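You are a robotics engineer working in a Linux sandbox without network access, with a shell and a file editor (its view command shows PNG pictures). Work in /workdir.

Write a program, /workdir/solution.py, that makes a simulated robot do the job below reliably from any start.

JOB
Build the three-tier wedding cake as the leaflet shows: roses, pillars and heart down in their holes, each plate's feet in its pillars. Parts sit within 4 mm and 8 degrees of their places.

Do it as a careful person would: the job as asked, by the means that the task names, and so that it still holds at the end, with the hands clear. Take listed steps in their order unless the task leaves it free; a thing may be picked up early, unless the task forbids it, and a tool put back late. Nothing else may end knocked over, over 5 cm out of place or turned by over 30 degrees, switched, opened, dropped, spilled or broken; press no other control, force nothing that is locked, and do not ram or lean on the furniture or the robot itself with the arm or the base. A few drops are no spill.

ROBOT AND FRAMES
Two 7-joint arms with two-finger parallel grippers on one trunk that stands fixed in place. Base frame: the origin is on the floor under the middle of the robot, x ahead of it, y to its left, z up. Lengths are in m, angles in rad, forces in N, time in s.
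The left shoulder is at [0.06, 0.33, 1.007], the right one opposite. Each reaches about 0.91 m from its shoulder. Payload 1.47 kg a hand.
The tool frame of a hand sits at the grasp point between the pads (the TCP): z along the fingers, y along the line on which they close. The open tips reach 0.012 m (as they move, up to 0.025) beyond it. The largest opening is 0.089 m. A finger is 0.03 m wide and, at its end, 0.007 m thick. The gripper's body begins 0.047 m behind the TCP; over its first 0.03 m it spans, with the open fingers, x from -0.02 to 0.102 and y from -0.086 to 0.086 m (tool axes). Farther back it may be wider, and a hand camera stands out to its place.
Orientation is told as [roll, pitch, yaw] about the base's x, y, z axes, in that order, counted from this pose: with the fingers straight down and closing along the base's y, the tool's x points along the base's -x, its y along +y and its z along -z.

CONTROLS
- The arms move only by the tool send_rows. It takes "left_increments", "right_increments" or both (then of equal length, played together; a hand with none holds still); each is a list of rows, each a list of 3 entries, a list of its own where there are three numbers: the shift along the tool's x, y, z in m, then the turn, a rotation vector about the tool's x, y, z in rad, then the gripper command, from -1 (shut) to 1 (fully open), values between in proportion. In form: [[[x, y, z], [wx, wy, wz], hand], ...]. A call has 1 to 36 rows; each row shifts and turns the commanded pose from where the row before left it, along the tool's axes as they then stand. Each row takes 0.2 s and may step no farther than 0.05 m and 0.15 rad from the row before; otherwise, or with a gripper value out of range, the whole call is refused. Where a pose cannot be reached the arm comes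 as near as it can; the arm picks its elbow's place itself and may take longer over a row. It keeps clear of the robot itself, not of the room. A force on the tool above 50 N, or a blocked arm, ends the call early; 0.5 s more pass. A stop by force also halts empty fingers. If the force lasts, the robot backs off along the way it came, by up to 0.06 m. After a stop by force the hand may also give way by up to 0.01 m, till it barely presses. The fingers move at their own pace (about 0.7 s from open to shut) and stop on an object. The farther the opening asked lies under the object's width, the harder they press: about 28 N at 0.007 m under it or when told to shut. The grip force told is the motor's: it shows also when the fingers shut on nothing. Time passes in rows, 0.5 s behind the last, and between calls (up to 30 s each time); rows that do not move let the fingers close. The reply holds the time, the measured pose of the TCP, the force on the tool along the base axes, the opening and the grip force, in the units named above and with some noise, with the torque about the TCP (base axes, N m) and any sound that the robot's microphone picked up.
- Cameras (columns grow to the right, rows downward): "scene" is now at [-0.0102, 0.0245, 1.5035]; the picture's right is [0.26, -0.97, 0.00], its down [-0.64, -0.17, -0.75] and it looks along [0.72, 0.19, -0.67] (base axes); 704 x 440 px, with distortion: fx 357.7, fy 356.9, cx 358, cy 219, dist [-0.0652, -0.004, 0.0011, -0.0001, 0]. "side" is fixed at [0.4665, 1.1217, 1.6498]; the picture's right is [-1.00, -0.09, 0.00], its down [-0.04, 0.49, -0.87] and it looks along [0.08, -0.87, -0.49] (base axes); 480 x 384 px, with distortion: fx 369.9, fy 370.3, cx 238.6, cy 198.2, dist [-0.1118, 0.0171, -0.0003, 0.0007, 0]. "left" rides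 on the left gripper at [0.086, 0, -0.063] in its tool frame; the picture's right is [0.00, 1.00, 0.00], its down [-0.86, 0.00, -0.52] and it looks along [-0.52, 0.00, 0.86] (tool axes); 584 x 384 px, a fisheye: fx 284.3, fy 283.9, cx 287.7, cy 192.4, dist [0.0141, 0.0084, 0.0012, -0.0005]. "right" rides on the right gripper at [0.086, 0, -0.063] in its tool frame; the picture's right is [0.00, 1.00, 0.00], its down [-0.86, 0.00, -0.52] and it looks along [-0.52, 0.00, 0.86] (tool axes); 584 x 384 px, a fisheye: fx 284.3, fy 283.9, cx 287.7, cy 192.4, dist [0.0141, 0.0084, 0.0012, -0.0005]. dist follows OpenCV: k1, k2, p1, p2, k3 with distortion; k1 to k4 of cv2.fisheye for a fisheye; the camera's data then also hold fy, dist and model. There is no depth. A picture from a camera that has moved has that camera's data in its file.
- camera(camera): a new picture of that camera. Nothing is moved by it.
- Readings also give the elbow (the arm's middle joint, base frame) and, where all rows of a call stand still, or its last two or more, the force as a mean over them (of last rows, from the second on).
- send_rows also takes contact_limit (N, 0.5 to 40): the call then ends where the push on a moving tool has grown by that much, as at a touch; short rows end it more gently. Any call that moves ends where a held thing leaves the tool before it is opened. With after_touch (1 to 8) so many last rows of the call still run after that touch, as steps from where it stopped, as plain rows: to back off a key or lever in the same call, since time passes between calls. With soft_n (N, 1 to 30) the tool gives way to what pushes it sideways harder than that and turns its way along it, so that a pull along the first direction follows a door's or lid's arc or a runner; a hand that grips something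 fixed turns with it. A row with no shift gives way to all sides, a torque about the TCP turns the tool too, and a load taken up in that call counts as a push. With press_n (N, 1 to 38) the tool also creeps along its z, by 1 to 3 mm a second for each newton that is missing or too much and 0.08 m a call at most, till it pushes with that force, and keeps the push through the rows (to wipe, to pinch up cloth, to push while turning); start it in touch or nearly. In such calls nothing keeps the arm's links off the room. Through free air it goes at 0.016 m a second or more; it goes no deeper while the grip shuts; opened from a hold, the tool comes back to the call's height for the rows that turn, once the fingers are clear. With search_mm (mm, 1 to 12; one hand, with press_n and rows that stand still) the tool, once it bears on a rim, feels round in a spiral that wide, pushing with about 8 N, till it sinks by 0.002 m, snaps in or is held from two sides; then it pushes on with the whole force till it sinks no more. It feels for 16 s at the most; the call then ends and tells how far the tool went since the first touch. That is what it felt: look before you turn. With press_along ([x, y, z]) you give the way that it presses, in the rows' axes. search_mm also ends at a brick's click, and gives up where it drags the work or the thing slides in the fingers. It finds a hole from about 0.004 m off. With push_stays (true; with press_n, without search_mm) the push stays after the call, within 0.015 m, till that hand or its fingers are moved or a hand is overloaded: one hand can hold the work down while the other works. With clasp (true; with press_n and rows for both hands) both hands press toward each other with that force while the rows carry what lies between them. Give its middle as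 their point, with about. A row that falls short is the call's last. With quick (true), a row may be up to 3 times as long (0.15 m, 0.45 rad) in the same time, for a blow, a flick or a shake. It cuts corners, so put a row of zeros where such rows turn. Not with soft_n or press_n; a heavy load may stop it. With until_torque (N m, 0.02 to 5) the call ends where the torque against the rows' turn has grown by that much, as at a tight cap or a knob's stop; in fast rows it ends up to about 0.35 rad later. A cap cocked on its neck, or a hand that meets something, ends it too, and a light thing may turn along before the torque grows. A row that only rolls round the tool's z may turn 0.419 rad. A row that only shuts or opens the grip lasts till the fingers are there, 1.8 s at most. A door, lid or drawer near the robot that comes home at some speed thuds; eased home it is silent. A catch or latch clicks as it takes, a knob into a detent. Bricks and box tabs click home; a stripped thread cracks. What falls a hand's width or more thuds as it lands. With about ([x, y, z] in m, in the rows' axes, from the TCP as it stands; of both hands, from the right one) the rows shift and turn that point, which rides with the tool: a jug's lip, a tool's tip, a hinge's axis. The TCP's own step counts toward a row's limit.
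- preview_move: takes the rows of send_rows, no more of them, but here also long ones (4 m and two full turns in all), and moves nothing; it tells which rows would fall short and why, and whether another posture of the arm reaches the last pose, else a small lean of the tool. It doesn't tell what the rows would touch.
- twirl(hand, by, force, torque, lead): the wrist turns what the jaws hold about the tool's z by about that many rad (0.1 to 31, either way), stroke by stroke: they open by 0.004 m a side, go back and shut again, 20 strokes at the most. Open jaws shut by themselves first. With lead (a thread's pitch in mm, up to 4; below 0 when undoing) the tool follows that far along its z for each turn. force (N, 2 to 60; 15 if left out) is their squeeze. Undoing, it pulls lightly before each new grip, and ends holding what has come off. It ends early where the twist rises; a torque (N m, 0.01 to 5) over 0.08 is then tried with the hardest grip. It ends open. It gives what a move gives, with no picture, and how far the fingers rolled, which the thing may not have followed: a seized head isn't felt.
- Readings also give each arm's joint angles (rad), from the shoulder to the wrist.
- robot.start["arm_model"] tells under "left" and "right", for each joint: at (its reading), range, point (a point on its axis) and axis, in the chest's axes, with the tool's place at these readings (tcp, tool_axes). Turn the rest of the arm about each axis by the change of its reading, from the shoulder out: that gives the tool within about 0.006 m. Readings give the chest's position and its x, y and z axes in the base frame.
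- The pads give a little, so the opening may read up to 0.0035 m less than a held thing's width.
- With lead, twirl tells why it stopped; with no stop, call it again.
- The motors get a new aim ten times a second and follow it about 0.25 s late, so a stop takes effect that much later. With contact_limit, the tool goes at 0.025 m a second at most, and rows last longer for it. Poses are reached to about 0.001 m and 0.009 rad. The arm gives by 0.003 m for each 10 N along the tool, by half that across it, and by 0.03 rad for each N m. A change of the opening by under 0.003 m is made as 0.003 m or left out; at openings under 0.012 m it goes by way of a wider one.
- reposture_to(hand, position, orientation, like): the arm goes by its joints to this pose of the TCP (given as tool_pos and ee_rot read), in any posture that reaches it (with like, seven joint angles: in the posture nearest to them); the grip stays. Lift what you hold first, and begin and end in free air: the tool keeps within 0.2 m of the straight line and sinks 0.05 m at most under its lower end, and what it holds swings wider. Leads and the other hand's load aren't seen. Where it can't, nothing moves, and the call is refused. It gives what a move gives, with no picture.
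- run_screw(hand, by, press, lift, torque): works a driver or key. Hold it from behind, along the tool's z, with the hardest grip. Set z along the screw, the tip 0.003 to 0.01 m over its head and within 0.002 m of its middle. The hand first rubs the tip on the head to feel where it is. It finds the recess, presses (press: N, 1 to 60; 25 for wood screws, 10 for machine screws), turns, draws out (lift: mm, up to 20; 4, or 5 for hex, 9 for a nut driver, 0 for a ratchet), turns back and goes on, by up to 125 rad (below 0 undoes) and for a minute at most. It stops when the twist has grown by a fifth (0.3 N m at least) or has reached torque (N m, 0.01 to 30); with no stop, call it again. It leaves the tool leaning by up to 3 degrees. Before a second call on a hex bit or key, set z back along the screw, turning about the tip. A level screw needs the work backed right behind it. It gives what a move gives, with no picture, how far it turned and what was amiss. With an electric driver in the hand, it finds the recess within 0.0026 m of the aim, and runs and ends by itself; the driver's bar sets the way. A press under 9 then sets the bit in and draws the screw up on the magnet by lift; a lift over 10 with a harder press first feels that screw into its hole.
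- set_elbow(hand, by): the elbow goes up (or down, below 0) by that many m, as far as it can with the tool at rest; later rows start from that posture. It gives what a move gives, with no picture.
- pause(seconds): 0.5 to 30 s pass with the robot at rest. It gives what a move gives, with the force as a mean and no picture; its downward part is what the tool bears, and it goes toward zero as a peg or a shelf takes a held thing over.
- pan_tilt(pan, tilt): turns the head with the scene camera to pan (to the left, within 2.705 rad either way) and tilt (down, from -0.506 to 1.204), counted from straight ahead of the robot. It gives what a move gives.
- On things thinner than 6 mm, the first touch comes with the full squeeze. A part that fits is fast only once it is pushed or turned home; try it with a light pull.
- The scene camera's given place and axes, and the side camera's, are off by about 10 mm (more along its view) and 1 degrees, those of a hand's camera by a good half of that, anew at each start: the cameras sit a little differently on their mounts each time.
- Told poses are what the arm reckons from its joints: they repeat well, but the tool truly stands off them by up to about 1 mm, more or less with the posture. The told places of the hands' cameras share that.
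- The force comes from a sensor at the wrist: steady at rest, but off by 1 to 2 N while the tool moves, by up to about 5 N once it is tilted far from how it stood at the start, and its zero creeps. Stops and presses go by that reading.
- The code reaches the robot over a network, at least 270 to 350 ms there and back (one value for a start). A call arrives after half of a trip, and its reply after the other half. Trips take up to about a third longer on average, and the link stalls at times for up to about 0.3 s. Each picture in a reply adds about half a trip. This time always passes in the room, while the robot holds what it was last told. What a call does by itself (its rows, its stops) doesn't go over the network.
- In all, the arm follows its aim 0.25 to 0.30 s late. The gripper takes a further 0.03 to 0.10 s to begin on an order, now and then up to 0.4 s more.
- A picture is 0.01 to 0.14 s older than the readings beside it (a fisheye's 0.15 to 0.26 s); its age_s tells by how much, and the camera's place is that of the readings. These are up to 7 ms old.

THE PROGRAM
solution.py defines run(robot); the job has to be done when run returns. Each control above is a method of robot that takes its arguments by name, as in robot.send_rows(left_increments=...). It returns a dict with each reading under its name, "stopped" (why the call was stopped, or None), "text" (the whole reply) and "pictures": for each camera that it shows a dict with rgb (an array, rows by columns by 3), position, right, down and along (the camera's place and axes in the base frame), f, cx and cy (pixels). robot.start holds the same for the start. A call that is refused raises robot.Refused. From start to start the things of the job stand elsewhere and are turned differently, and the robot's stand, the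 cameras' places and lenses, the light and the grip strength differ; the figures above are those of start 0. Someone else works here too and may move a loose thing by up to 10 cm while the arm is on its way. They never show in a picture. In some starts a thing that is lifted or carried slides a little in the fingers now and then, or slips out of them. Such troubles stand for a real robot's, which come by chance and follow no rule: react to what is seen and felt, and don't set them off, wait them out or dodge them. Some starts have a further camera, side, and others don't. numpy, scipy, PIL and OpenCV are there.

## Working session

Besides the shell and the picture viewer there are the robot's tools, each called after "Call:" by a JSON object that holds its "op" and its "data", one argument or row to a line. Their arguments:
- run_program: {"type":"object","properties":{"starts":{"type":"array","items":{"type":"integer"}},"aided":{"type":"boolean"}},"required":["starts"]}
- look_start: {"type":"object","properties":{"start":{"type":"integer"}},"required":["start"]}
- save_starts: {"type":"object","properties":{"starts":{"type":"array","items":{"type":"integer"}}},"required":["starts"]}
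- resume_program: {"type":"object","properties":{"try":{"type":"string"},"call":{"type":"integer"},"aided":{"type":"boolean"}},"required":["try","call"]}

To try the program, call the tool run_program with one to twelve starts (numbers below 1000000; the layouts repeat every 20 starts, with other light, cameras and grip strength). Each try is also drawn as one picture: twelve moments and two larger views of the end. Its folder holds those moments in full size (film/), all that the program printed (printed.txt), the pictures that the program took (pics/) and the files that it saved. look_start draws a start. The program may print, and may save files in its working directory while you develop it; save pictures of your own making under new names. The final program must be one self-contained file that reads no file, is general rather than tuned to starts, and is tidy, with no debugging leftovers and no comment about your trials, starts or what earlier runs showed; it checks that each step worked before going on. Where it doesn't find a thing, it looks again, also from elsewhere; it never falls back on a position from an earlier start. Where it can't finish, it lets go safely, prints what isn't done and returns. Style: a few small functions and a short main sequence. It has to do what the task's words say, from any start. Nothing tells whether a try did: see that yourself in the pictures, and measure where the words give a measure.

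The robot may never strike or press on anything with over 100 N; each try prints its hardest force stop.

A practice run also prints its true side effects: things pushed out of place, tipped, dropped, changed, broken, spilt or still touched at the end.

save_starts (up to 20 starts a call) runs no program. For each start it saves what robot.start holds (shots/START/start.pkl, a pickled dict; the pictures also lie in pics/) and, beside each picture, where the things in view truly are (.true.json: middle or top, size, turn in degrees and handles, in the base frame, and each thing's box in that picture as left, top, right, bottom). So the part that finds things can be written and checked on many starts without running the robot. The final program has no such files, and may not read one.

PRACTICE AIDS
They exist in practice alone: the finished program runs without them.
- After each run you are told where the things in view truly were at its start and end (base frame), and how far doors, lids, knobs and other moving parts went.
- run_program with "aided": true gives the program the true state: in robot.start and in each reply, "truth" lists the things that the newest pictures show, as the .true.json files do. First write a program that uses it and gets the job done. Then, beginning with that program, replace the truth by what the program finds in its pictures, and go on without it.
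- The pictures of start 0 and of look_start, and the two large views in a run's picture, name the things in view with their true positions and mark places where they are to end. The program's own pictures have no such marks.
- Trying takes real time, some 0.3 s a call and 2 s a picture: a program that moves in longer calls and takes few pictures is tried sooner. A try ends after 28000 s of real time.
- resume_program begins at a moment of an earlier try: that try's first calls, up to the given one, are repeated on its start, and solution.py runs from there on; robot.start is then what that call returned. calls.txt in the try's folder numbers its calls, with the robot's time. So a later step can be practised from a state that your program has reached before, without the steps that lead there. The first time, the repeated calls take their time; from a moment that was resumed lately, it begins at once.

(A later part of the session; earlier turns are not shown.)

```bash
cd /workdir; ls; cat mk.sh; wc -l src/*; cat src/a_model.py src/b_hand.py
```

```text
dev
mk.sh
pics
runs
shots
solution.py
src
start0
#!/bin/bash
# mk.sh [final|extra.py]
cd /workdir/src
if [ "$1" = final ]; then cat [a-y]_*.py | grep -v '# DEV$' > ../solution.py; else cat [a-z]_*.py $1 > ../solution.py; fi
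cd ..; python -c "import solution"; wc -l solution.py
  130 src/a_model.py
  203 src/b_hand.py
  290 src/c_sight.py
  242 src/d_work.py
  184 src/e_tier.py
   67 src/x1.py
   45 src/x2.py
   85 src/x3.py
   85 src/x4.py
   10 src/z_dev.py
 1341 total
"""Builds the three-tier wedding cake of the leaflet with two arms and their hand cameras."""
from collections import namedtuple
from itertools import permutations, product

import cv2
import numpy as np
from numpy import radians
from numpy.linalg import norm
from scipy.optimize import least_squares
from scipy.spatial.transform import Rotation

# ---------------------------------------------------------------- the kit

# A peg is anything that stands in a hole. Its heights count from the surface it stands on.
PegKind = namedtuple("PegKind", "name count radius height pin grip colour")
RED = PegKind("red rose", 1, 0.021, 0.028, 0.020, 0.031, "red")
PINK = PegKind("pink rose", 4, 0.016, 0.021, 0.020, 0.029, "pink")
YELLOW = PegKind("yellow rose", 4, 0.0135, 0.017, 0.020, 0.029, "gold")
LONG = PegKind("long pillar", 4, 0.013, 0.066, 0.022, 0.056, "white")
SHORT = PegKind("short pillar", 4, 0.012, 0.046, 0.022, 0.036, "white")
HEART = PegKind("heart", 1, 0.025, 0.054, 0.020, 0.046, "gold")

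# Radii of the plate, the cake, the rings of rose holes and pillar holes, and the riser it waits on.
TierKind = namedtuple("TierKind", "name height plate cake roses pillars riser centre_hole")
BOTTOM = TierKind("bottom tier", 0.083, 0.120, 0.100, 0.079, 0.052, None, True)
MIDDLE = TierKind("middle tier", 0.060, 0.085, 0.068, 0.052, 0.036, 0.040, False)
TOP = TierKind("top tier", 0.056, 0.065, 0.048, None, None, 0.026, True)

HOLDER_HEIGHT = 0.023
RISER_HEIGHT = 0.025
PLATE_THICKNESS = 0.004
FOOT_LENGTH = 0.006
SOCKET_RADIUS = 0.007
USUAL_WORK_HEIGHT = 0.82  # only starts the search; the true height is measured

UP = np.array([0.0, 0.0, 1.0])
FINGERS_DOWN = np.diag([-1.0, 1.0, -1.0])


class Trouble(Exception):
    """A step did not work."""


def turned(vector):
    return Rotation.from_rotvec(vector).as_matrix()


def turn_of(matrix):
    return Rotation.from_matrix(matrix).as_rotvec()


def level(angle):
    """The level unit vector at this angle from the base's x."""
    return np.array([np.cos(angle), np.sin(angle), 0.0])


def bearing(vector):
    return np.arctan2(vector[1], vector[0])


def nearest_turn(angle, period, near=0.0):
    return near + (angle - near + period / 2) % period - period / 2


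def aim(heading, tilt, roll=0.0):
    """Tool axes with the fingers `tilt` from straight down; without roll the camera is on top."""
    ahead = level(heading)
    z = np.sin(tilt) * ahead - np.cos(tilt) * UP
    y = np.cross(ahead, UP)
    return np.column_stack([np.cross(y, z), y, z]) @ turned([0, 0, roll])


class Peg:
    def __init__(self, kind, at):
        self.kind, self.at, self.yaw, self.placed = kind, np.array(at, float), 0.0, False


class Tier:
    """`at` is the middle of the cake's top, `axes` its orientation."""

    def __init__(self, kind, at, yaw):
        self.kind, self.at, self.axes = kind, np.array(at, float), turned(yaw * UP)

    @property
    def yaw(self):
        return bearing(self.axes[:, 0])

    def ring(self, radius, phase):
        if radius is None:
            return []
        return [self.at + self.axes @ level(phase + i * np.pi / 2) * radius for i in range(4)]

    def rose_holes(self):
        return [self.at] * self.kind.centre_hole + self.ring(self.kind.roses, 0.0)

    def pillar_holes(self):
        return self.ring(self.kind.pillars, np.pi / 4)

    def holes(self):
        """The places of all holes, and which of them are the wide ones."""
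        narrow, wide = self.rose_holes(), self.pillar_holes()
        return np.array(narrow + wide), np.arange(len(narrow + wide)) >= len(narrow)


class Scene:
    """What is known about the table: tiers, pegs and their stands."""

    def __init__(self):
        self.tiers, self.pegs, self.stands, self.mat = {}, [], [], None

    def columns(self, without=None):
        """Everything as upright cylinders: rows of x, y, radius, top."""
        rows = [(0.0, 0.0, 9.0, self.mat)] + self.stands
        for tier in self.tiers.values():
            if tier is not without:
                x, y, z = tier.at
                rows.append((x, y, tier.kind.cake, z))
                rows.append((x, y, tier.kind.plate, z - tier.kind.height + 0.008))
        rows += [(*peg.at[:2], peg.kind.radius, peg.at[2] + peg.kind.height)
                 for peg in self.pegs if peg is not without]
        return np.array(rows)

    def gaps(self, points, without=None):
        """How far these points stay from each thing."""
        columns = self.columns(without)
        aside = np.hypot(points[:, :1] - columns[:, 0], points[:, 1:2] - columns[:, 1]) - columns[:, 2]
        above = points[:, 2:] - columns[:, 3]
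        return np.maximum(aside, above).min(axis=0)


# ---------------------------------------------------------------- the hands

CAMERA_AT = np.array([0.086, 0.0, -0.063])
FINGER_HALF_WIDTH = 0.015


def tip_length(gap):
    """How far the fingertips reach beyond the TCP."""
    return np.interp(gap, [0.0, 0.03, 0.06, 0.089], [0.024, 0.0245, 0.0205, 0.012])


def box_points(*spans):
    axes = [np.linspace(a, b, int(abs(b - a) / 0.014) + 2) for a, b in spans]
    return np.stack(np.meshgrid(*axes), axis=-1).reshape(-1, 3)


def gripper_points(gap):
    """Points that fill the gripper, its camera and the wrist, in the tool frame."""
    tip, pad, width = tip_length(gap), gap / 2, (-FINGER_HALF_WIDTH, FINGER_HALF_WIDTH)
    half = np.vstack([
        box_points(width, (pad, pad + 0.007), (tip - 0.013, tip)),
        box_points(width, (pad, pad + 0.015), (tip - 0.032, tip - 0.013)),
        box_points(width, (pad, pad + 0.030), (tip - 0.055, tip - 0.034)),
        box_points(width, (0.0, 0.056 + 0.34 * gap), (-0.056, -0.042)),
        box_points((-0.020, 0.020), (0.0, 0.052), (-0.077, -0.047)),
        box_points((-0.038, 0.038), (0.0, 0.045), (-0.230, -0.080)),
        box_points((-0.062, -0.038), (0.0, 0.018), (-0.120, -0.082)),
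        box_points((0.040, 0.105), (0.0, 0.020), (-0.085, -0.050))])
    return np.vstack([half, half * [1, -1, 1]])


class Arm:
    """The kinematics of one arm."""

    def __init__(self, start, name):
        model = start["arm_model"][name]
        chest, origin = np.array(start["chest axes"]).T, np.array(start["chest position"])
        self.side = 1 if name == "left" else -1
        self.zero, self.limits = np.array(model["at"]), np.array(model["range"])
        self.points = np.array(model["point"]) @ chest.T + origin
        self.axes = np.array(model["axis"]) @ chest.T
        self.axes /= norm(self.axes, axis=1, keepdims=True)
        self.tcp, self.tool = chest @ model["tcp"] + origin, chest @ np.array(model["tool_axes"]).T
        self.shoulder = self.points[0]

    def forward(self, joints):
        """The tool's place and axes, and the Jacobian."""
        rotation, shift, points, axes = np.eye(3), np.zeros(3), [], []
        steps = turned(self.axes * (joints - self.zero)[:, None])
        for point, axis, step in zip(self.points, self.axes, steps):
            points.append(rotation @ point + shift)
            axes.append(rotation @ axis)
            shift, rotation = shift + rotation @ (point - step @ point), rotation @ step
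        tcp, axes = rotation @ self.tcp + shift, np.array(axes)
        return tcp, rotation @ self.tool, np.vstack([np.cross(axes, tcp - points).T, 0.3 * axes.T])

    def posture(self, place, axes):
        """Joint angles for a pose with the elbow up, or None where it is out of easy reach."""
        liked = np.array([-self.side * bearing(place - self.shoulder), 0.6, 0, 2.0, 0, -0.3, 0])
        joints = liked.copy()
        for step in range(70):
            tcp, tool, jacobian = self.forward(joints)
            error = np.r_[place - tcp, 0.3 * turn_of(axes @ tool.T)]
            inverse = jacobian.T @ np.linalg.inv(jacobian @ jacobian.T + 1e-4 * np.eye(6))
            change = inverse @ error
            if step < 40:
                change += 0.2 * (np.eye(7) - inverse @ jacobian) @ (liked - joints)
            elif norm(error) < 1e-4:
                return joints if joints[3] > 0.75 else None
            change *= 0.3 / max(0.3, abs(change).max())
            joints = np.clip(joints + change, self.limits[:, 0] + 0.05, self.limits[:, 1] - 0.05)
        return None


def between(first, second, step, turn):
    """Poses along the straight way from one pose to another, the last one included."""
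    shift, twist = second[0] - first[0], turn_of(first[1].T @ second[1])
    count = int(max(norm(shift) / step, norm(twist) / turn)) + 1
    return [(first[0] + shift * part, first[1] @ turned(twist * part))
            for part in np.arange(1, count + 1) / count]


class Hand:
    """One arm with its gripper and camera. A pose is a pair of place and axes."""

    def __init__(self, robot, name, scene):
        self.robot, self.name, self.scene = robot, name, scene
        self.arm = Arm(robot.start, name)
        self.side = self.arm.side
        self.mount = np.zeros(6)  # the camera's shift and turn from where it is told to be
        self.offset = np.zeros(3)  # brings this arm's readings into the scene's frame
        self.white = np.zeros(3)  # the colour of icing in this camera
        self.load, self.load_points = None, np.zeros((0, 3))
        self.read(robot.start)
        self.goal, self.opening = self.pose, self.gap

    def read(self, reply):
        self.axes = Rotation.from_euler("xyz", reply[self.name + "_ee_rot"]).as_matrix() @ FINGERS_DOWN
        self.place = self.offset + reply[self.name + "_tool_pos"]
        self.pose = self.place, self.axes
        self.gap = reply[self.name + "_finger_gap"]
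        self.force = np.array(reply[self.name + "_force"])
        self.joints = np.array(reply[self.name + "_joint angles"])
        self.reply = reply  # DEV

    def follow(self, poses, **options):
        """Plays one row for each pose. Returns why the arm stopped early, if it did."""
        grip = float(np.clip(self.opening / 0.0445 - 1, -1, 1))
        for first in range(0, len(poses), 36):
            rows, begun = [], self.goal[0]
            for place, axes in poses[first:first + 36]:
                was_at, was = self.goal
                rows.append([(was.T @ (place - was_at)).tolist(), turn_of(was.T @ axes).tolist(), grip])
                self.goal = place, axes
            reply = self.robot.send_rows(**{self.name + "_increments": rows}, **options)
            self.read(reply)
            log(self.name, "rows", len(rows), "at", self.place, "err", (self.place - self.goal[0]) * 1e3, "q", self.joints.round(2), "F", self.force, "gap", self.gap, "t", reply["clock"], reply["stopped"] or "")  # DEV
            if reply["stopped"] and "row's line" in reply["stopped"]:
                line = self.goal[0] - begun
                self.goal = begun + line * (line @ (self.place - begun)) / (line @ line), self.goal[1]
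            elif reply["stopped"]:
                self.goal = self.pose
            if reply["stopped"]:
                return reply["stopped"]
        return None

    def move(self, *poses, step=0.035, turn=0.12):
        """Goes straight from pose to pose and checks that it arrived."""
        way = [row for pair in zip((self.goal,) + poses, poses) for row in between(*pair, step, turn)]
        stopped = self.follow(way)
        if stopped or norm(self.place - poses[-1][0]) > 0.008:
            self.goal = self.pose
            raise Trouble(f"the {self.name} arm did not arrive ({stopped or 'out of reach'})")
        place, axes = self.goal  # rows are relative, so the goal is drawn to the readings lest it drift
        self.goal = (place + self.place) / 2, axes @ turned(turn_of(axes.T @ self.axes) / 2)

    def raised(self, height):
        return self.goal[0] + height * UP, self.goal[1]

    def set_gap(self, opening):
        self.opening = opening
        self.follow([self.goal])

    def raise_elbow(self):
        self.read(self.robot.set_elbow(hand=self.name, by=0.3))
        log(self.name, "elbow", self.reply[self.name + "_elbow"], "err", (self.place - self.goal[0]) * 1e3, "q", self.joints.round(2), self.reply["clock"], self.reply["text"][:200])  # DEV

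    def reposture(self, place, axes):
        """Goes to a pose by the joints, into the elbow-up posture. Needs plenty of room."""
        joints = self.arm.posture(place, axes)
        angles = Rotation.from_matrix(axes @ FINGERS_DOWN).as_euler("xyz")
        self.read(self.robot.reposture_to(hand=self.name, position=(place - self.offset).tolist(),
                                          orientation=angles.tolist(), like=joints.tolist()))
        self.goal = (place, axes) if norm(self.place - place) < 0.003 else self.pose
        log(self.name, "reposture", self.place, "q", self.joints.round(2))  # DEV

    def gaps(self, pose, opening, without=None):
        points = np.vstack([gripper_points(opening), self.load_points])
        return self.scene.gaps(pose[0] + points @ pose[1].T, without or self.load)

    def route(self, target):
        """The shortest of a few ways to a pose that keeps clear of everything."""
        opening = max(self.opening, self.gap)
        wanted = np.minimum(0.012, np.minimum(*(self.gaps(p, opening) for p in (self.goal, target))) - 0.002)
        top = max(self.goal[0][2], target[0][2])
        ways = [[target]]
        for back, rise in product((0.0, 0.06), (0.0, 0.025, 0.05, 0.09, 0.14, 0.22)):
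            ways.append([(np.r_[place[:2] - back * level(bearing(axes[:, 2]))[:2], top + rise], axes)
                         for place, axes in (self.goal, target)] + [target])

        def shortfall(way):
            poses = [p for pair in zip([self.goal] + way, way) for p in between(*pair, 0.015, 0.1)]
            return max(0.0, max((wanted - self.gaps(pose, opening)).max() for pose in poses))

        ways.sort(key=lambda way: norm(np.diff([p for p, _ in [self.goal] + way], axis=0), axis=1).sum())
        return next((way for way in ways if shortfall(way) == 0), None) or min(ways, key=shortfall)

    def travel(self, target, **pace):
        self.move(*self.route(target), **pace)

    def rest_pose(self):
        return np.array([0.66, 0.47 * self.side, self.scene.mat + 0.2]), aim(radians(10) * self.side, radians(60))

    def rest(self):
        if norm(self.place - self.rest_pose()[0]) > 0.02:
            self.travel(self.rest_pose(), step=0.045)

    def heading_to(self, place):
        return bearing(place - self.arm.shoulder)

    def look(self):
        view = View(self.robot.camera(camera=self.name)["pictures"][self.name], self)
        keep(self, view)  # DEV
        return view


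def facing(target, axes, distance, up=10, aside=0):
    """The pose that shows a target so many degrees above and beside the camera's axis."""
    pitch = radians(up) - np.arctan2(0.52, 0.86)
    ray = np.array([np.sin(pitch), np.tan(radians(aside)), np.cos(pitch)])
    return target - axes @ (CAMERA_AT + distance * ray / norm(ray)), axes
```

```bash
cd /workdir; cat src/c_sight.py
```

```text
# ---------------------------------------------------------------- sight

class View:
    """A picture of a hand's fisheye camera."""

    def __init__(self, picture, hand):
        self.picture, self.hand, self.tool = picture, hand, hand.pose
        self.logs = np.log(picture["rgb"].astype(np.float32) + 4)
        self.told = Rotation.from_matrix(np.c_[picture["right"], picture["down"], picture["along"]]).as_matrix()

    def camera(self, mount=None):
        mount = self.hand.mount if mount is None else mount
        return self.hand.offset + self.picture["position"] + self.told @ mount[:3], self.told @ turned(mount[3:])

    def pixels(self, points, mount=None):
        origin, axes = self.camera(mount)
        local, picture = (points - origin) @ axes, self.picture
        aside = np.hypot(local[..., 0], local[..., 1]) + 1e-9
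        angle = np.arctan2(aside, local[..., 2])
        scale = angle * np.polyval(np.r_[picture["dist"][::-1], 1.0], angle ** 2) / aside
        return local[..., :2] * scale[..., None] * [picture["f"], picture["fy"]] + [picture["cx"], picture["cy"]]

    def colours(self, points):
        """Log colours at a grid of points, counted from the icing's; black outside the picture."""
        pixels = self.pixels(points).astype(np.float32)
        return cv2.remap(self.logs, pixels, None, cv2.INTER_LINEAR, borderValue=(1.4,) * 3) - self.hand.white


def grid(centre, half, cell, axes=np.eye(3)):
    """Points of a rectangle in the plane of the first two axes."""
    u, v = (np.arange(-int(h / cell), int(h / cell) + 1) * cell for h in np.broadcast_to(half, 2))
    return centre + u[:, None, None] * axes[:, 0] + v[None, :, None] * axes[:, 1]


def brightness(colours):
    return np.exp(colours.mean(axis=-1)).astype(np.float32)


def likeness(colours, name):
    """From 0 to 1: how much each point has the named colour."""
    red, gold, light = colours[..., 0] - colours[..., 1], colours[..., 1] - colours[..., 2], colours[..., 1]
    limits = {"red": [(red - 0.7) / 0.2],
              "pink": [(red - 0.2) / 0.2, (0.8 - red) / 0.1, (0.05 - gold) / 0.1, (-0.85 - light) / 0.2],
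              "petal": [(red - 0.2) / 0.25, (0.1 - gold) / 0.1],
              "gold": [(gold - 0.32) / 0.2],
              "white": [(light + 0.4) / 0.7, (0.1 - gold) / 0.06, (0.1 - red) / 0.06]}[name]
    return np.clip(np.min(limits, axis=0) + 0.5, 0, 1).astype(np.float32)


def ring_mean(image, inner, outer, cell):
    """At each point, the image's mean over a ring around it."""
    reach = int(outer / cell) + 1
    radius = np.hypot(*np.mgrid[-reach:reach + 1, -reach:reach + 1]) * cell
    kernel = np.clip(np.minimum(outer - radius, radius - inner if inner else cell) / cell + 0.5, 0, 1)
    return cv2.filter2D(image, -1, kernel / kernel.sum())


def peak(score, points):
    """The highest score and its place."""
    index = np.unravel_index(score.argmax(), score.shape)
    return score[index], points[index]


def dark_spots(view, points):
    """Round dark spots on icing within a grid of points: their places, and which are wide."""
    cell = norm(points[1, 0] - points[0, 0])
    image = brightness(view.colours(points))
    kernel = np.ones((int(0.02 / cell) | 1,) * 2)
    ground = cv2.morphologyEx(cv2.GaussianBlur(image, (0, 0), 0.0005 / cell), cv2.MORPH_CLOSE, kernel)
    excess = 0.78 - image / ground
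    count, labels, stats, _ = cv2.connectedComponentsWithStats((excess > 0).astype(np.uint8))
    places, wide = [], []
    for label in range(1, count):
        left, top, width, height, area = stats[label]
        window = np.s_[top:top + height, left:left + width]
        diameter = 2 * cell * np.sqrt(area / np.pi)
        if (0.004 < diameter < 0.02 and 0.6 < width / height < 1.6 and area > 0.62 * width * height
                and ground[window].min() > 0.45 * np.percentile(ground, 95)):
            weight = np.minimum(excess[window], 0.15) * (labels[window] == label)
            places.append(np.tensordot(weight, points[window], 2) / weight.sum())
            wide.append(diameter > 0.0108)
    return np.reshape(places, (-1, 3)), np.array(wide, bool)


def table_grid(height, cell):
    """Points over all that the arms can reach in front of the robot."""
    return grid(np.array([0.76, 0.0, height]), (0.26, 0.62), cell)


def search_tier(view, kind, points, near_yaw=0.0):
    """Finds a tier by its pattern of holes, seen anywhere near the height of these points."""
    places, wide = dark_spots(view, points)
    spots = places[:, 0] + 1j * places[:, 1]
    holes, wide_holes = Tier(kind, np.zeros(3), 0.0).holes()
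    model = holes[:, 0] + 1j * holes[:, 1]
    best = 5, None, None
    for first, second in permutations(spots[wide], 2):
        factor = (second - first) / (model[-1] - model[-2])
        centre = first - factor * model[-2]
        if 0.87 < abs(factor) < 1.15:
            hits = (abs(centre + factor * model[:, None] - spots).min(axis=1) < 0.004).sum()
            best = max(best, (hits, centre, factor), key=lambda item: item[0])
    _, centre, factor = best
    if centre is None:
        return None
    origin = view.camera()[0]
    seen = np.array([centre.real, centre.imag, points[0, 0, 2]])
    return Tier(kind, origin + (seen - origin) / abs(factor), nearest_turn(np.angle(factor), np.pi / 2, near_yaw))


def sight_holes(view, tier, within=0.006):
    """The tier's holes that show near where they are expected: (view, number, pixel) for each."""
    places, wide = dark_spots(view, grid(tier.at, tier.kind.cake + within, 0.0004, tier.axes))
    sightings = []
    for number, (hole, is_wide) in enumerate(zip(*tier.holes())):
        away = norm(places - hole, axis=1) + (wide != is_wide)
        if len(away) and away.min() < within:
            sightings.append((view, number, view.pixels(places[away.argmin()])))
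    return sightings


def shifted(tier, change):
    """A copy of the tier, shifted and turned by six numbers."""
    copy = Tier(tier.kind, tier.at + change[:3], 0.0)
    copy.axes = turned(change[3:]) @ tier.axes
    return copy


def misfit(tier, sightings, mount=None):
    holes = tier.holes()[0]
    return np.concatenate([view.pixels(holes[number], mount) - pixel for view, number, pixel in sightings])


def fit_tier(tier, sightings, freedom):
    """The tier's pose that fits the sightings; `freedom` is how unsure each of the six numbers is."""
    def errors(change):
        return np.r_[misfit(shifted(tier, change * freedom), sightings) / 0.4, change]

    return shifted(tier, least_squares(errors, np.zeros(6), loss="soft_l1").x * freedom)


def sight_fingertips(view):
    """The pixel of the middle of the shut fingers' front edge, seen against icing, and its place."""
    place, axes = view.tool
    tip, cell = place + axes @ [FINGER_HALF_WIDTH, 0, tip_length(0)], 0.0002
    points = grid(tip, (0.012, 0.006), cell, axes[:, [1, 2, 0]])
    image = brightness(view.colours(points))
    dark = np.clip((np.percentile(image, 85) - image) / np.ptp(np.percentile(image, [15, 85])) * 2 - 0.5, 0, 1)
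    across = dark[:, :12].mean(axis=1)
    middle = np.average(np.arange(len(across)), weights=across)
    length = dark[np.add.outer([-22, 14], np.arange(9)).ravel() + int(middle)].mean(axis=0).sum()
    return view.pixels(points[0, 0] + cell * (middle * axes[:, 1] + (length - 0.5) * axes[:, 2])), tip


def fit_mount(hand, tier, sightings, fingertips=None):
    """Fits the camera's mounting together with the pose of the level tier that it saw."""
    def errors(x):
        holes = misfit(shifted(tier, np.r_[x[6:9], 0, 0, x[9]]), sightings, x[:6])
        if fingertips is None:
            return holes
        view, pixel, tip = fingertips
        return np.r_[holes, np.tile(view.pixels(tip, x[:6]) - pixel, 40)]

    fit = least_squares(errors, np.r_[hand.mount, np.zeros(4)], loss="soft_l1", x_scale=0.001)
    hand.mount = fit.x[:6]
    log(hand.name, "mount", hand.mount * 1e3, "n", len(sightings), "rms", np.sqrt(np.mean(fit.fun ** 2)))  # DEV
    return shifted(tier, np.r_[fit.x[6:9], 0, 0, fit.x[9]])


def mark_height(kind):
    """The height at which a peg is looked for."""
    return kind.height * (1.0 if kind.colour == "white" else 0.75 if kind is HEART else 0.6)


def heart_score(view, points):
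    """How well the heart, facing the robot, shows: gold within its outline and none around it."""
    across, score = np.arange(-24, 25) * norm(points[1, 0] - points[0, 0]), 0.0
    for rise, half_width in ((-0.020, 0.012), (0.0, 0.022), (0.034, 0.0)):
        inside, outside = abs(across) < half_width, abs(across) > 1.3 * half_width
        kernel = inside / max(1, inside.sum()) - 0.7 * outside / outside.sum()
        score = score + cv2.filter2D(likeness(view.colours(points + rise * UP), "gold"), -1, kernel[None]) / 2
    return cv2.blur(score, (7, 1))


def peg_score(view, kind, points):
    """Up to 1: how well a standing peg of this kind shows at each point."""
    if kind is HEART:
        return heart_score(view, points)
    cell, radius = norm(points[1, 0] - points[0, 0]), kind.radius
    image = likeness(view.colours(points), kind.colour)
    if kind.colour == "white":
        dark = ring_mean(image, 0, 0.006, cell) + ring_mean(image, radius + 0.001, radius + 0.004, cell)
        return ring_mean(image, 0.0075, radius - 0.001, cell) - dark / 2
    return ring_mean(image, 0, 0.85 * radius, cell) - ring_mean(image, 1.25 * radius, 1.7 * radius, cell)


def search_pegs(views, kind, seat, count, taken):
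    """Up to `count` standing pegs that two views agree on, away from the (place, radius) pairs taken."""
    points = table_grid(seat + mark_height(kind), 0.0015)
    score = np.sort([peg_score(view, kind, points) for view in views], axis=0)[-2]
    found = []
    for _ in range(count):
        for place, radius in taken + [(peg.at, 0.02) for peg in found]:
            score[norm(points[..., :2] - place[:2], axis=-1) < radius + 0.01] = 0
        value, place = peak(score, points)
        log("search", kind.name, value, place)  # DEV
        if value > 0.35:
            found.append(Peg(kind, np.r_[place[:2], seat]))
    return found


def circle_score(view, points, radii):
    """Up to 1: how well edges run along circles of these radii around each point."""
    cell = norm(points[1, 0] - points[0, 0])
    image = cv2.GaussianBlur(view.colours(points).mean(axis=-1).astype(np.float32), (0, 0), 0.0005 / cell)
    slope = np.tensordot([1, 1j], np.gradient(image, cell), 1)
    edges = slope ** 2 / (abs(slope) ** 2 + 35.0 ** 2)
    reach = int(max(radii) / cell) + 4
    around = np.tensordot([1, 1j], np.mgrid[-reach:reach + 1, -reach:reach + 1], 1) * cell
    rings = [np.exp(-((abs(around) - radius) / 0.0004) ** 2) for radius in radii]
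    kernel = np.mean([ring / ring.sum() for ring in rings], axis=0) * np.exp(2j * np.angle(around))
    return sum(cv2.filter2D(part(edges).copy(), -1, part(kernel).copy()) for part in (np.real, np.imag))


def socket_score(view, kind, points):
    """How well a pillar's top with its socket shows at each point."""
    return circle_score(view, points, (SOCKET_RADIUS - 0.001, SOCKET_RADIUS, kind.radius - 0.0003))


def centre_peg(view, kind, near):
    """The exact place and yaw of a peg seen from above, or None if it doesn't stand there."""
    height, cell = mark_height(kind), 0.0002
    points = grid(near + height * UP, kind.radius + 0.016, cell)
    away = norm(points[..., :2] - near[:2], axis=-1)
    if kind.colour == "white":
        value, place = peak(socket_score(view, kind, points) * (away < 0.012), points)
        log("socket", value, (place - height * UP - near) * 1e3)  # DEV
        return (place - height * UP, 0.0) if value > 0.42 else None
    image = likeness(view.colours(points), "gold" if kind.colour == "gold" else "petal")
    outlines = cv2.findContours((cv2.blur(image, (5, 5)) > 0.5).astype(np.uint8),
                                cv2.RETR_EXTERNAL, cv2.CHAIN_APPROX_SIMPLE)[0]
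    mask = np.zeros(image.shape, np.uint8)
    cv2.drawContours(mask, sorted(outlines, key=cv2.contourArea)[-1:], -1, 1, cv2.FILLED)
    spots = points[mask > 0] - height * UP
    share = len(spots) * cell ** 2 / (np.pi * kind.radius ** 2)
    log("blob", kind.name, share, (spots.mean(axis=0) - near) * 1e3 if len(spots) else "")  # DEV
    if kind is HEART:
        return centre_heart(spots) if 0.12 < share < 0.45 else None
    return (spots.mean(axis=0) - kind.radius * ROSE_BULGE, 0.0) if 0.55 < share < 1.25 else None


ROSE_BULGE = np.array([0.0, 0.1, 0.0])  # a bloom's outline is lopsided by this share of its radius


def centre_heart(spots):
    """The heart's place and the way it faces, from the points of its two lobes."""
    lobes = spots[norm(spots - spots.mean(axis=0), axis=1) > 0.012]
    middle = lobes.mean(axis=0)
    wide = np.linalg.svd(lobes - middle, full_matrices=False)[2][0]
    middle += wide * np.percentile((lobes - middle) @ wide, [2, 98]).mean()
    return middle, nearest_turn(bearing(wide) + np.pi / 2, np.pi)


def search_top_tier(views, height, others):
    """Finds the top tier: a single hole with nothing but icing around it."""
    for view in views:
        places, wide = dark_spots(view, table_grid(height, 0.001))
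        for place in places[~wide]:
            points = grid(place, 0.036, 0.001)
            around = abs(norm(points - place, axis=-1) - 0.023) < 0.013
            if (likeness(view.colours(points), "white")[around] > 0.3).mean() > 0.97 and all(
                    norm((place - other.at)[:2]) > other.kind.cake + 0.02 for other in others):
                return place
    return None


def garland_yaw(view, tier):
    """A tier's yaw from the eight swags of its garland: the one nearest to the yaw known so far."""
    origin = tier.axes.T @ (view.camera()[0] - tier.at)
    angles = bearing(origin) + radians(np.arange(-45, 45, 0.5))
    depths = np.arange(0.005, 0.034, 0.0003)
    around = np.array([level(angle) for angle in angles]) * (tier.kind.cake + 0.001)
    colours = view.colours(tier.at + (around[:, None] - depths[:, None] * UP) @ tier.axes.T)
    gold = np.clip(colours[..., 1] - colours[..., 2] - 0.1, 0, None) ** 2 + 1e-9
    sag = gold @ depths / gold.sum(axis=1)
    wave = np.mean(-(sag - np.polyval(np.polyfit(angles, sag, 0), angles)) * np.exp(8j * angles))
    log("garland", abs(wave), np.degrees(np.angle(wave) / 8))  # DEV
    return tier.yaw + (np.angle(wave) / 8 if abs(wave) > 0.0015 else 0.0)
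```

```bash
cd /workdir; cat src/d_work.py
```

```text
# ---------------------------------------------------------------- survey

def overview(hand):
    """Three pictures of the hand's half of the table."""
    views = []
    for x, y, heading in ((0.60, 0.42, 0), (0.58, 0.29, 0), (0.57, 0.15, -10)):
        hand.reposture(np.array([x, y * hand.side, USUAL_WORK_HEIGHT + 0.15]),
                       aim(radians(heading) * hand.side, radians(57)))
        views.append(hand.look())
    return views


def calibrate(hand, views):
    """Learns how the hand's camera is mounted from the bottom tier's holes and the fingertips."""
    scene = hand.scene
    points = table_grid(USUAL_WORK_HEIGHT, 0.001)
    found = (search_tier(view, BOTTOM, points) for view in views[::-1])
    tier = scene.tiers.get(BOTTOM) or next(filter(None, found), None)
    if tier is None:
        raise Trouble("the bottom tier was not found")
    scene.tiers[BOTTOM], scene.mat = tier, tier.at[2] - BOTTOM.height
    heading = hand.heading_to(tier.at)
    poses = [facing(tier.at, aim(heading, radians(tilt), radians(roll) * hand.side), distance, up, aside * hand.side)
             for tilt, roll, distance, up, aside in ((55, 0, 0.27, 8, 28), (60, 35, 0.23, 8, 0), (60, -35, 0.23, 8, 0),
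                                                     (75, 0, 0.26, 0, 0), (55, 0, 0.27, 8, -28))]
    poses.append(facing(tier.at - 0.035 * tier.axes[:, 0], aim(tier.yaw, radians(60)), 0.19, up=-8))
    hand.reposture(*poses[0])
    for pose in poses:
        hand.move(pose)
        views = views + [hand.look()]
    hand.white = np.median(views[-1].colours(grid(tier.at + 0.03 * tier.axes[:, 0], 0.03, 0.002)), axis=(0, 1))
    seen = [(view, search_tier(view, BOTTOM, grid(tier.at, 0.14, 0.001), tier.yaw)) for view in views]
    sightings = [s for view, rough in seen if rough for s in sight_holes(view, rough)]
    if len(sightings) < 25:
        raise Trouble(f"the {hand.name} camera could not be calibrated")
    tier = fit_mount(hand, tier, sightings)
    sightings = [s for view in views for s in sight_holes(view, tier, 0.003)]
    fingertips = sight_fingertips(views[-1])
    log("tips px", fingertips[0] - views[-1].pixels(fingertips[1]), tier.at)  # DEV
    return fit_mount(hand, tier, sightings, (views[-1], *fingertips))


def survey(hands, scene):
    """Calibrates both cameras and finds every part."""
    for hand in hands:
        hand.set_gap(0.0)
        hand.reposture(np.array([0.6, 0.42 * hand.side, USUAL_WORK_HEIGHT + 0.15]), aim(0.0, radians(57)))
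    views = []
    for hand in hands:
        own = overview(hand)
        bottom = calibrate(hand, own)
        if views:
            hand.offset = scene.tiers[BOTTOM].at - bottom.at
            hand.goal = hand.goal[0] + hand.offset, hand.goal[1]
        else:
            scene.tiers[BOTTOM], scene.mat = bottom, bottom.at[2] - BOTTOM.height
        log(hand.name, "bottom", bottom.at, np.degrees(bottom.yaw), "offset", hand.offset * 1e3)  # DEV
        views += own
        hand.move(hand.raised(0.04), (hand.rest_pose()[0] + 0.02 * UP, hand.rest_pose()[1]))
    find_parts(views, scene)


def find_parts(views, scene):
    bottom, riser_top = scene.tiers[BOTTOM], scene.mat + RISER_HEIGHT
    points = table_grid(riser_top + MIDDLE.height, 0.001)
    middle = next(filter(None, (search_tier(view, MIDDLE, points, bottom.yaw) for view in views)), None)
    top = search_top_tier(views, riser_top + TOP.height, [bottom, middle]) if middle else None
    if top is None:
        raise Trouble("the upper tiers were not found")
    scene.tiers[MIDDLE] = Tier(MIDDLE, np.r_[middle.at[:2], riser_top + MIDDLE.height], middle.yaw)
    scene.tiers[TOP] = Tier(TOP, top, bottom.yaw)
    scene.stands += [(*tier.at[:2], 0.035, riser_top) for tier in (middle, scene.tiers[TOP])]
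    log("tiers", middle.at, middle.yaw, top)  # DEV
    seat = scene.mat + HOLDER_HEIGHT
    for kind in (RED, PINK, YELLOW, HEART, LONG, SHORT):
        taken = [(t.at, t.kind.cake) for t in scene.tiers.values()] + [(p.at, p.kind.radius) for p in scene.pegs]
        scene.pegs += search_pegs(views, kind, seat, kind.count, taken)
    scene.stands += [(*peg.at[:2], 0.038, seat) for peg in scene.pegs]


# ---------------------------------------------------------------- pegs

PEG_AHEAD = 0.011  # a peg is held this far ahead of the TCP, at the fingers' lowest corner
Grip = namedtuple("Grip", "hand pick put")


def peg_pose(kind, seat, axes):
    return seat + kind.grip * UP - PEG_AHEAD * level(bearing(axes[:, 2])), axes


def peg_gap(kind):
    return 2 * kind.radius + 0.011


def best_axes(hand, peg, seat, tilt, headings):
    """Cost and tool axes of the roomiest reachable way to hold a peg at a seat, or None."""
    options = []
    for heading in headings:
        axes = aim(heading, tilt)
        gaps = hand.gaps(peg_pose(peg.kind, seat, axes), peg_gap(peg.kind), peg)
        if gaps.min() > 0.001:
            options.append((np.clip(0.008 - gaps, 0, None).max(initial=0, where=gaps > 0.0032) * 100
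                            + abs(heading - hand.heading_to(seat)), axes))
    options.sort(key=lambda option: option[0])
    return next((o for o in options[:4] if hand.arm.posture(*peg_pose(peg.kind, seat, o[1])) is not None), None)


def plan_grip(hands, peg, hole, yaw):
    """Chooses the hand and the tool's axes for taking a peg and for putting it in."""
    def headings(hand, seat, facing_yaw):
        return [facing_yaw] if peg.kind is HEART else hand.heading_to(seat) + radians(np.arange(-42, 43, 6))

    for hand in sorted(hands, key=lambda h: norm(peg.at - h.arm.shoulder)):
        for tilt in radians((75, 68, 82) if peg.kind is HEART else (57, 52, 62, 47)):
            pick = best_axes(hand, peg, peg.at, tilt, headings(hand, peg.at, peg.yaw))
            put = pick and best_axes(hand, peg, hole, tilt, headings(hand, hole, yaw))
            if put:
                log("plan", hand.name, np.degrees([tilt, bearing(pick[1][:, 2]), bearing(put[1][:, 2])]), pick[0], put[0])  # DEV
                return Grip(hand, pick[1], put[1])
    raise Trouble(f"no hand can bring the {peg.kind.name} to its hole")


def above(hand, kind, seat, axes):
    """The pose with the camera straight over a peg and the fingers clear of it."""
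    camera = axes @ (CAMERA_AT + [-0.86 * hand.mount[1] - 0.52 * hand.mount[2], hand.mount[0], 0])
    return seat + (kind.height + 0.038) * UP - camera * [1, 1, 0], axes


def take_peg(hand, peg, axes):
    """Looks at the peg from above, grips it and draws it out. Returns its seat in the tool frame."""
    kind = peg.kind
    hand.opening = peg_gap(kind)
    hand.travel(above(hand, kind, peg.at, axes), step=0.045)
    found = centre_peg(hand.look(), kind, peg.at)
    if found is None:
        raise Trouble(f"the {kind.name} is not where it was")
    peg.at, peg.yaw = found
    axes = axes if kind is not HEART else turned((peg.yaw - bearing(axes[:, 2])) * UP) @ axes
    place, _ = peg_pose(kind, peg.at, axes)
    hand.move((np.r_[place[:2], hand.goal[0][2] - 0.005], axes), (place, axes), step=0.012)
    hand.set_gap(0.0)
    seat = hand.axes.T @ (peg.at - hand.place) * [1, 0, 1]
    if abs(hand.gap - 2 * kind.radius) > 0.006:
        raise Trouble(f"the {kind.name} was not gripped")
    hand.look()  # DEV
    hand.load = peg
    hand.load_points = seat + box_points((-0.008, 0.008), (-0.008, 0.008), (-kind.pin, 0.0)) @ axes
    hand.move(hand.raised(kind.pin + 0.012), step=0.01)
    return seat


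def refresh_tier(hand, tier):
    """Corrects the tier's place by the holes that show, and with it the pegs that stand on it."""
    sightings = sight_holes(hand.look(), tier)
    if sightings:
        fitted = fit_tier(tier, sightings, np.array([0.005, 0.005, 0.0005, 1e-4, 1e-4, 0.01]))
        log("refresh", len(sightings), (fitted.at - tier.at) * 1e3, np.degrees(fitted.yaw), misfit(fitted, sightings).round(1))  # DEV
        return fitted
    log("refresh: no holes")  # DEV
    return tier


def probe_offsets():
    """Places to try around a hole, nearest first."""
    rings = ((0.0, 1), (0.003, 6), (0.0057, 12))
    return [radius * level(2 * np.pi * (i / count - 0.25)) for radius, count in rings for i in range(count)]


def push_peg(hand, kind, seated):
    """Lowers the held peg, yielding to the hole's chamfer. Returns how far it stays short of its seat."""
    (place, axes), free, short = seated, hand.force, kind.pin
    for limit in (2.5, 4.0, 5.0, 5.0, 5.0):
        hand.follow(between(hand.goal, (place - 0.001 * UP, axes), 0.0015, 1), contact_limit=limit)
        gain, short = short - (hand.place[2] - place[2]), hand.place[2] - place[2]
        log("probe", kind.name, (place - seated[0]) * 1e3, "short", short * 1e3, hand.force - free)  # DEV
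        if short < 0.005 or gain < (0.002 if limit < 3 else 0.0005):
            break
        push = (hand.force - free) * [1, 1, 0]
        give = 0.0006 * push / max(1.0, norm(push) / 1.5)
        place = place + give
        hand.follow([(hand.goal[0] + give, axes)])
    return short


def insert_peg(hand, kind, seated):
    """Brings the held peg down into its hole, feeling around where it meets the rim."""
    place, axes = seated
    for offset in probe_offsets():
        over = place + offset + (kind.pin + 0.005) * UP
        height = max(over[2], hand.goal[0][2] - 0.001)
        hand.move((np.r_[hand.goal[0][:2], height], axes), (np.r_[over[:2], height], axes), (over, axes), step=0.02)
        log("try", offset * 1e3)  # DEV
        short = push_peg(hand, kind, (place + offset, axes))
        if abs(hand.gap - 2 * kind.radius) > 0.006:
            raise Trouble(f"the {kind.name} slipped out of the fingers")
        if short < kind.pin / 2:
            return
    raise Trouble(f"the {kind.name} did not go into its hole")


def place_peg(hands, peg, tier, number):
    """Moves a peg into the tier's hole of this number and checks that it stands there."""
    kind, hole = peg.kind, tier.holes()[0][number]
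    log("=== peg", kind.name, peg.at, "->", hole)  # DEV
    hand, pick, axes = plan_grip(hands, peg, hole, tier.yaw)
    for other in hands:
        if other is not hand:
            other.rest()
    seat = take_peg(hand, peg, pick)
    start = hole - axes @ seat - 0.075 * level(bearing(axes[:, 2]))
    rise = next(h for h in np.arange(kind.pin + 0.012, 0.3, 0.005)
                if min(hand.gaps((place + h * UP, axes), hand.gap).min() for place in
                       np.linspace(start, hole - axes @ seat, 6)) > 0.01)
    hand.travel((start + rise * UP, axes), step=0.025)
    hole = refresh_tier(hand, tier).holes()[0][number]
    insert_peg(hand, kind, (hole - axes @ seat, axes))
    hand.set_gap(peg_gap(kind))
    hand.load, hand.load_points = None, np.zeros((0, 3))
    peg.at = hole
    clear = above(hand, kind, hole, axes)
    hand.move((np.r_[hand.goal[0][:2], clear[0][2]], axes), clear, step=0.012)
    found = centre_peg(hand.look(), kind, hole)
    if found is None or norm(found[0] - hole) > 0.005:
        raise Trouble(f"the {kind.name} does not stand in its hole")
    peg.placed = True


def fill_holes(hands, scene, tier, kinds):
    """Puts pegs into the holes given as {number: kind}, the holes farthest from the hand first."""
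    def spare(kind):
        return min((p for p in scene.pegs if p.kind is kind and not p.placed),
                   key=lambda p: norm(p.at - tier.at), default=None)

    holes, first = tier.holes()[0], spare(next(iter(kinds.values())))
    shoulder = min((hand.arm.shoulder for hand in hands), key=lambda s: norm(s - first.at))
    for number in sorted(kinds, key=lambda n: -norm(holes[n] - shoulder)):
        peg = spare(kinds[number])
        if peg is None:
            raise Trouble(f"a {kinds[number].name} is missing")
        place_peg(hands, peg, tier, number)
```

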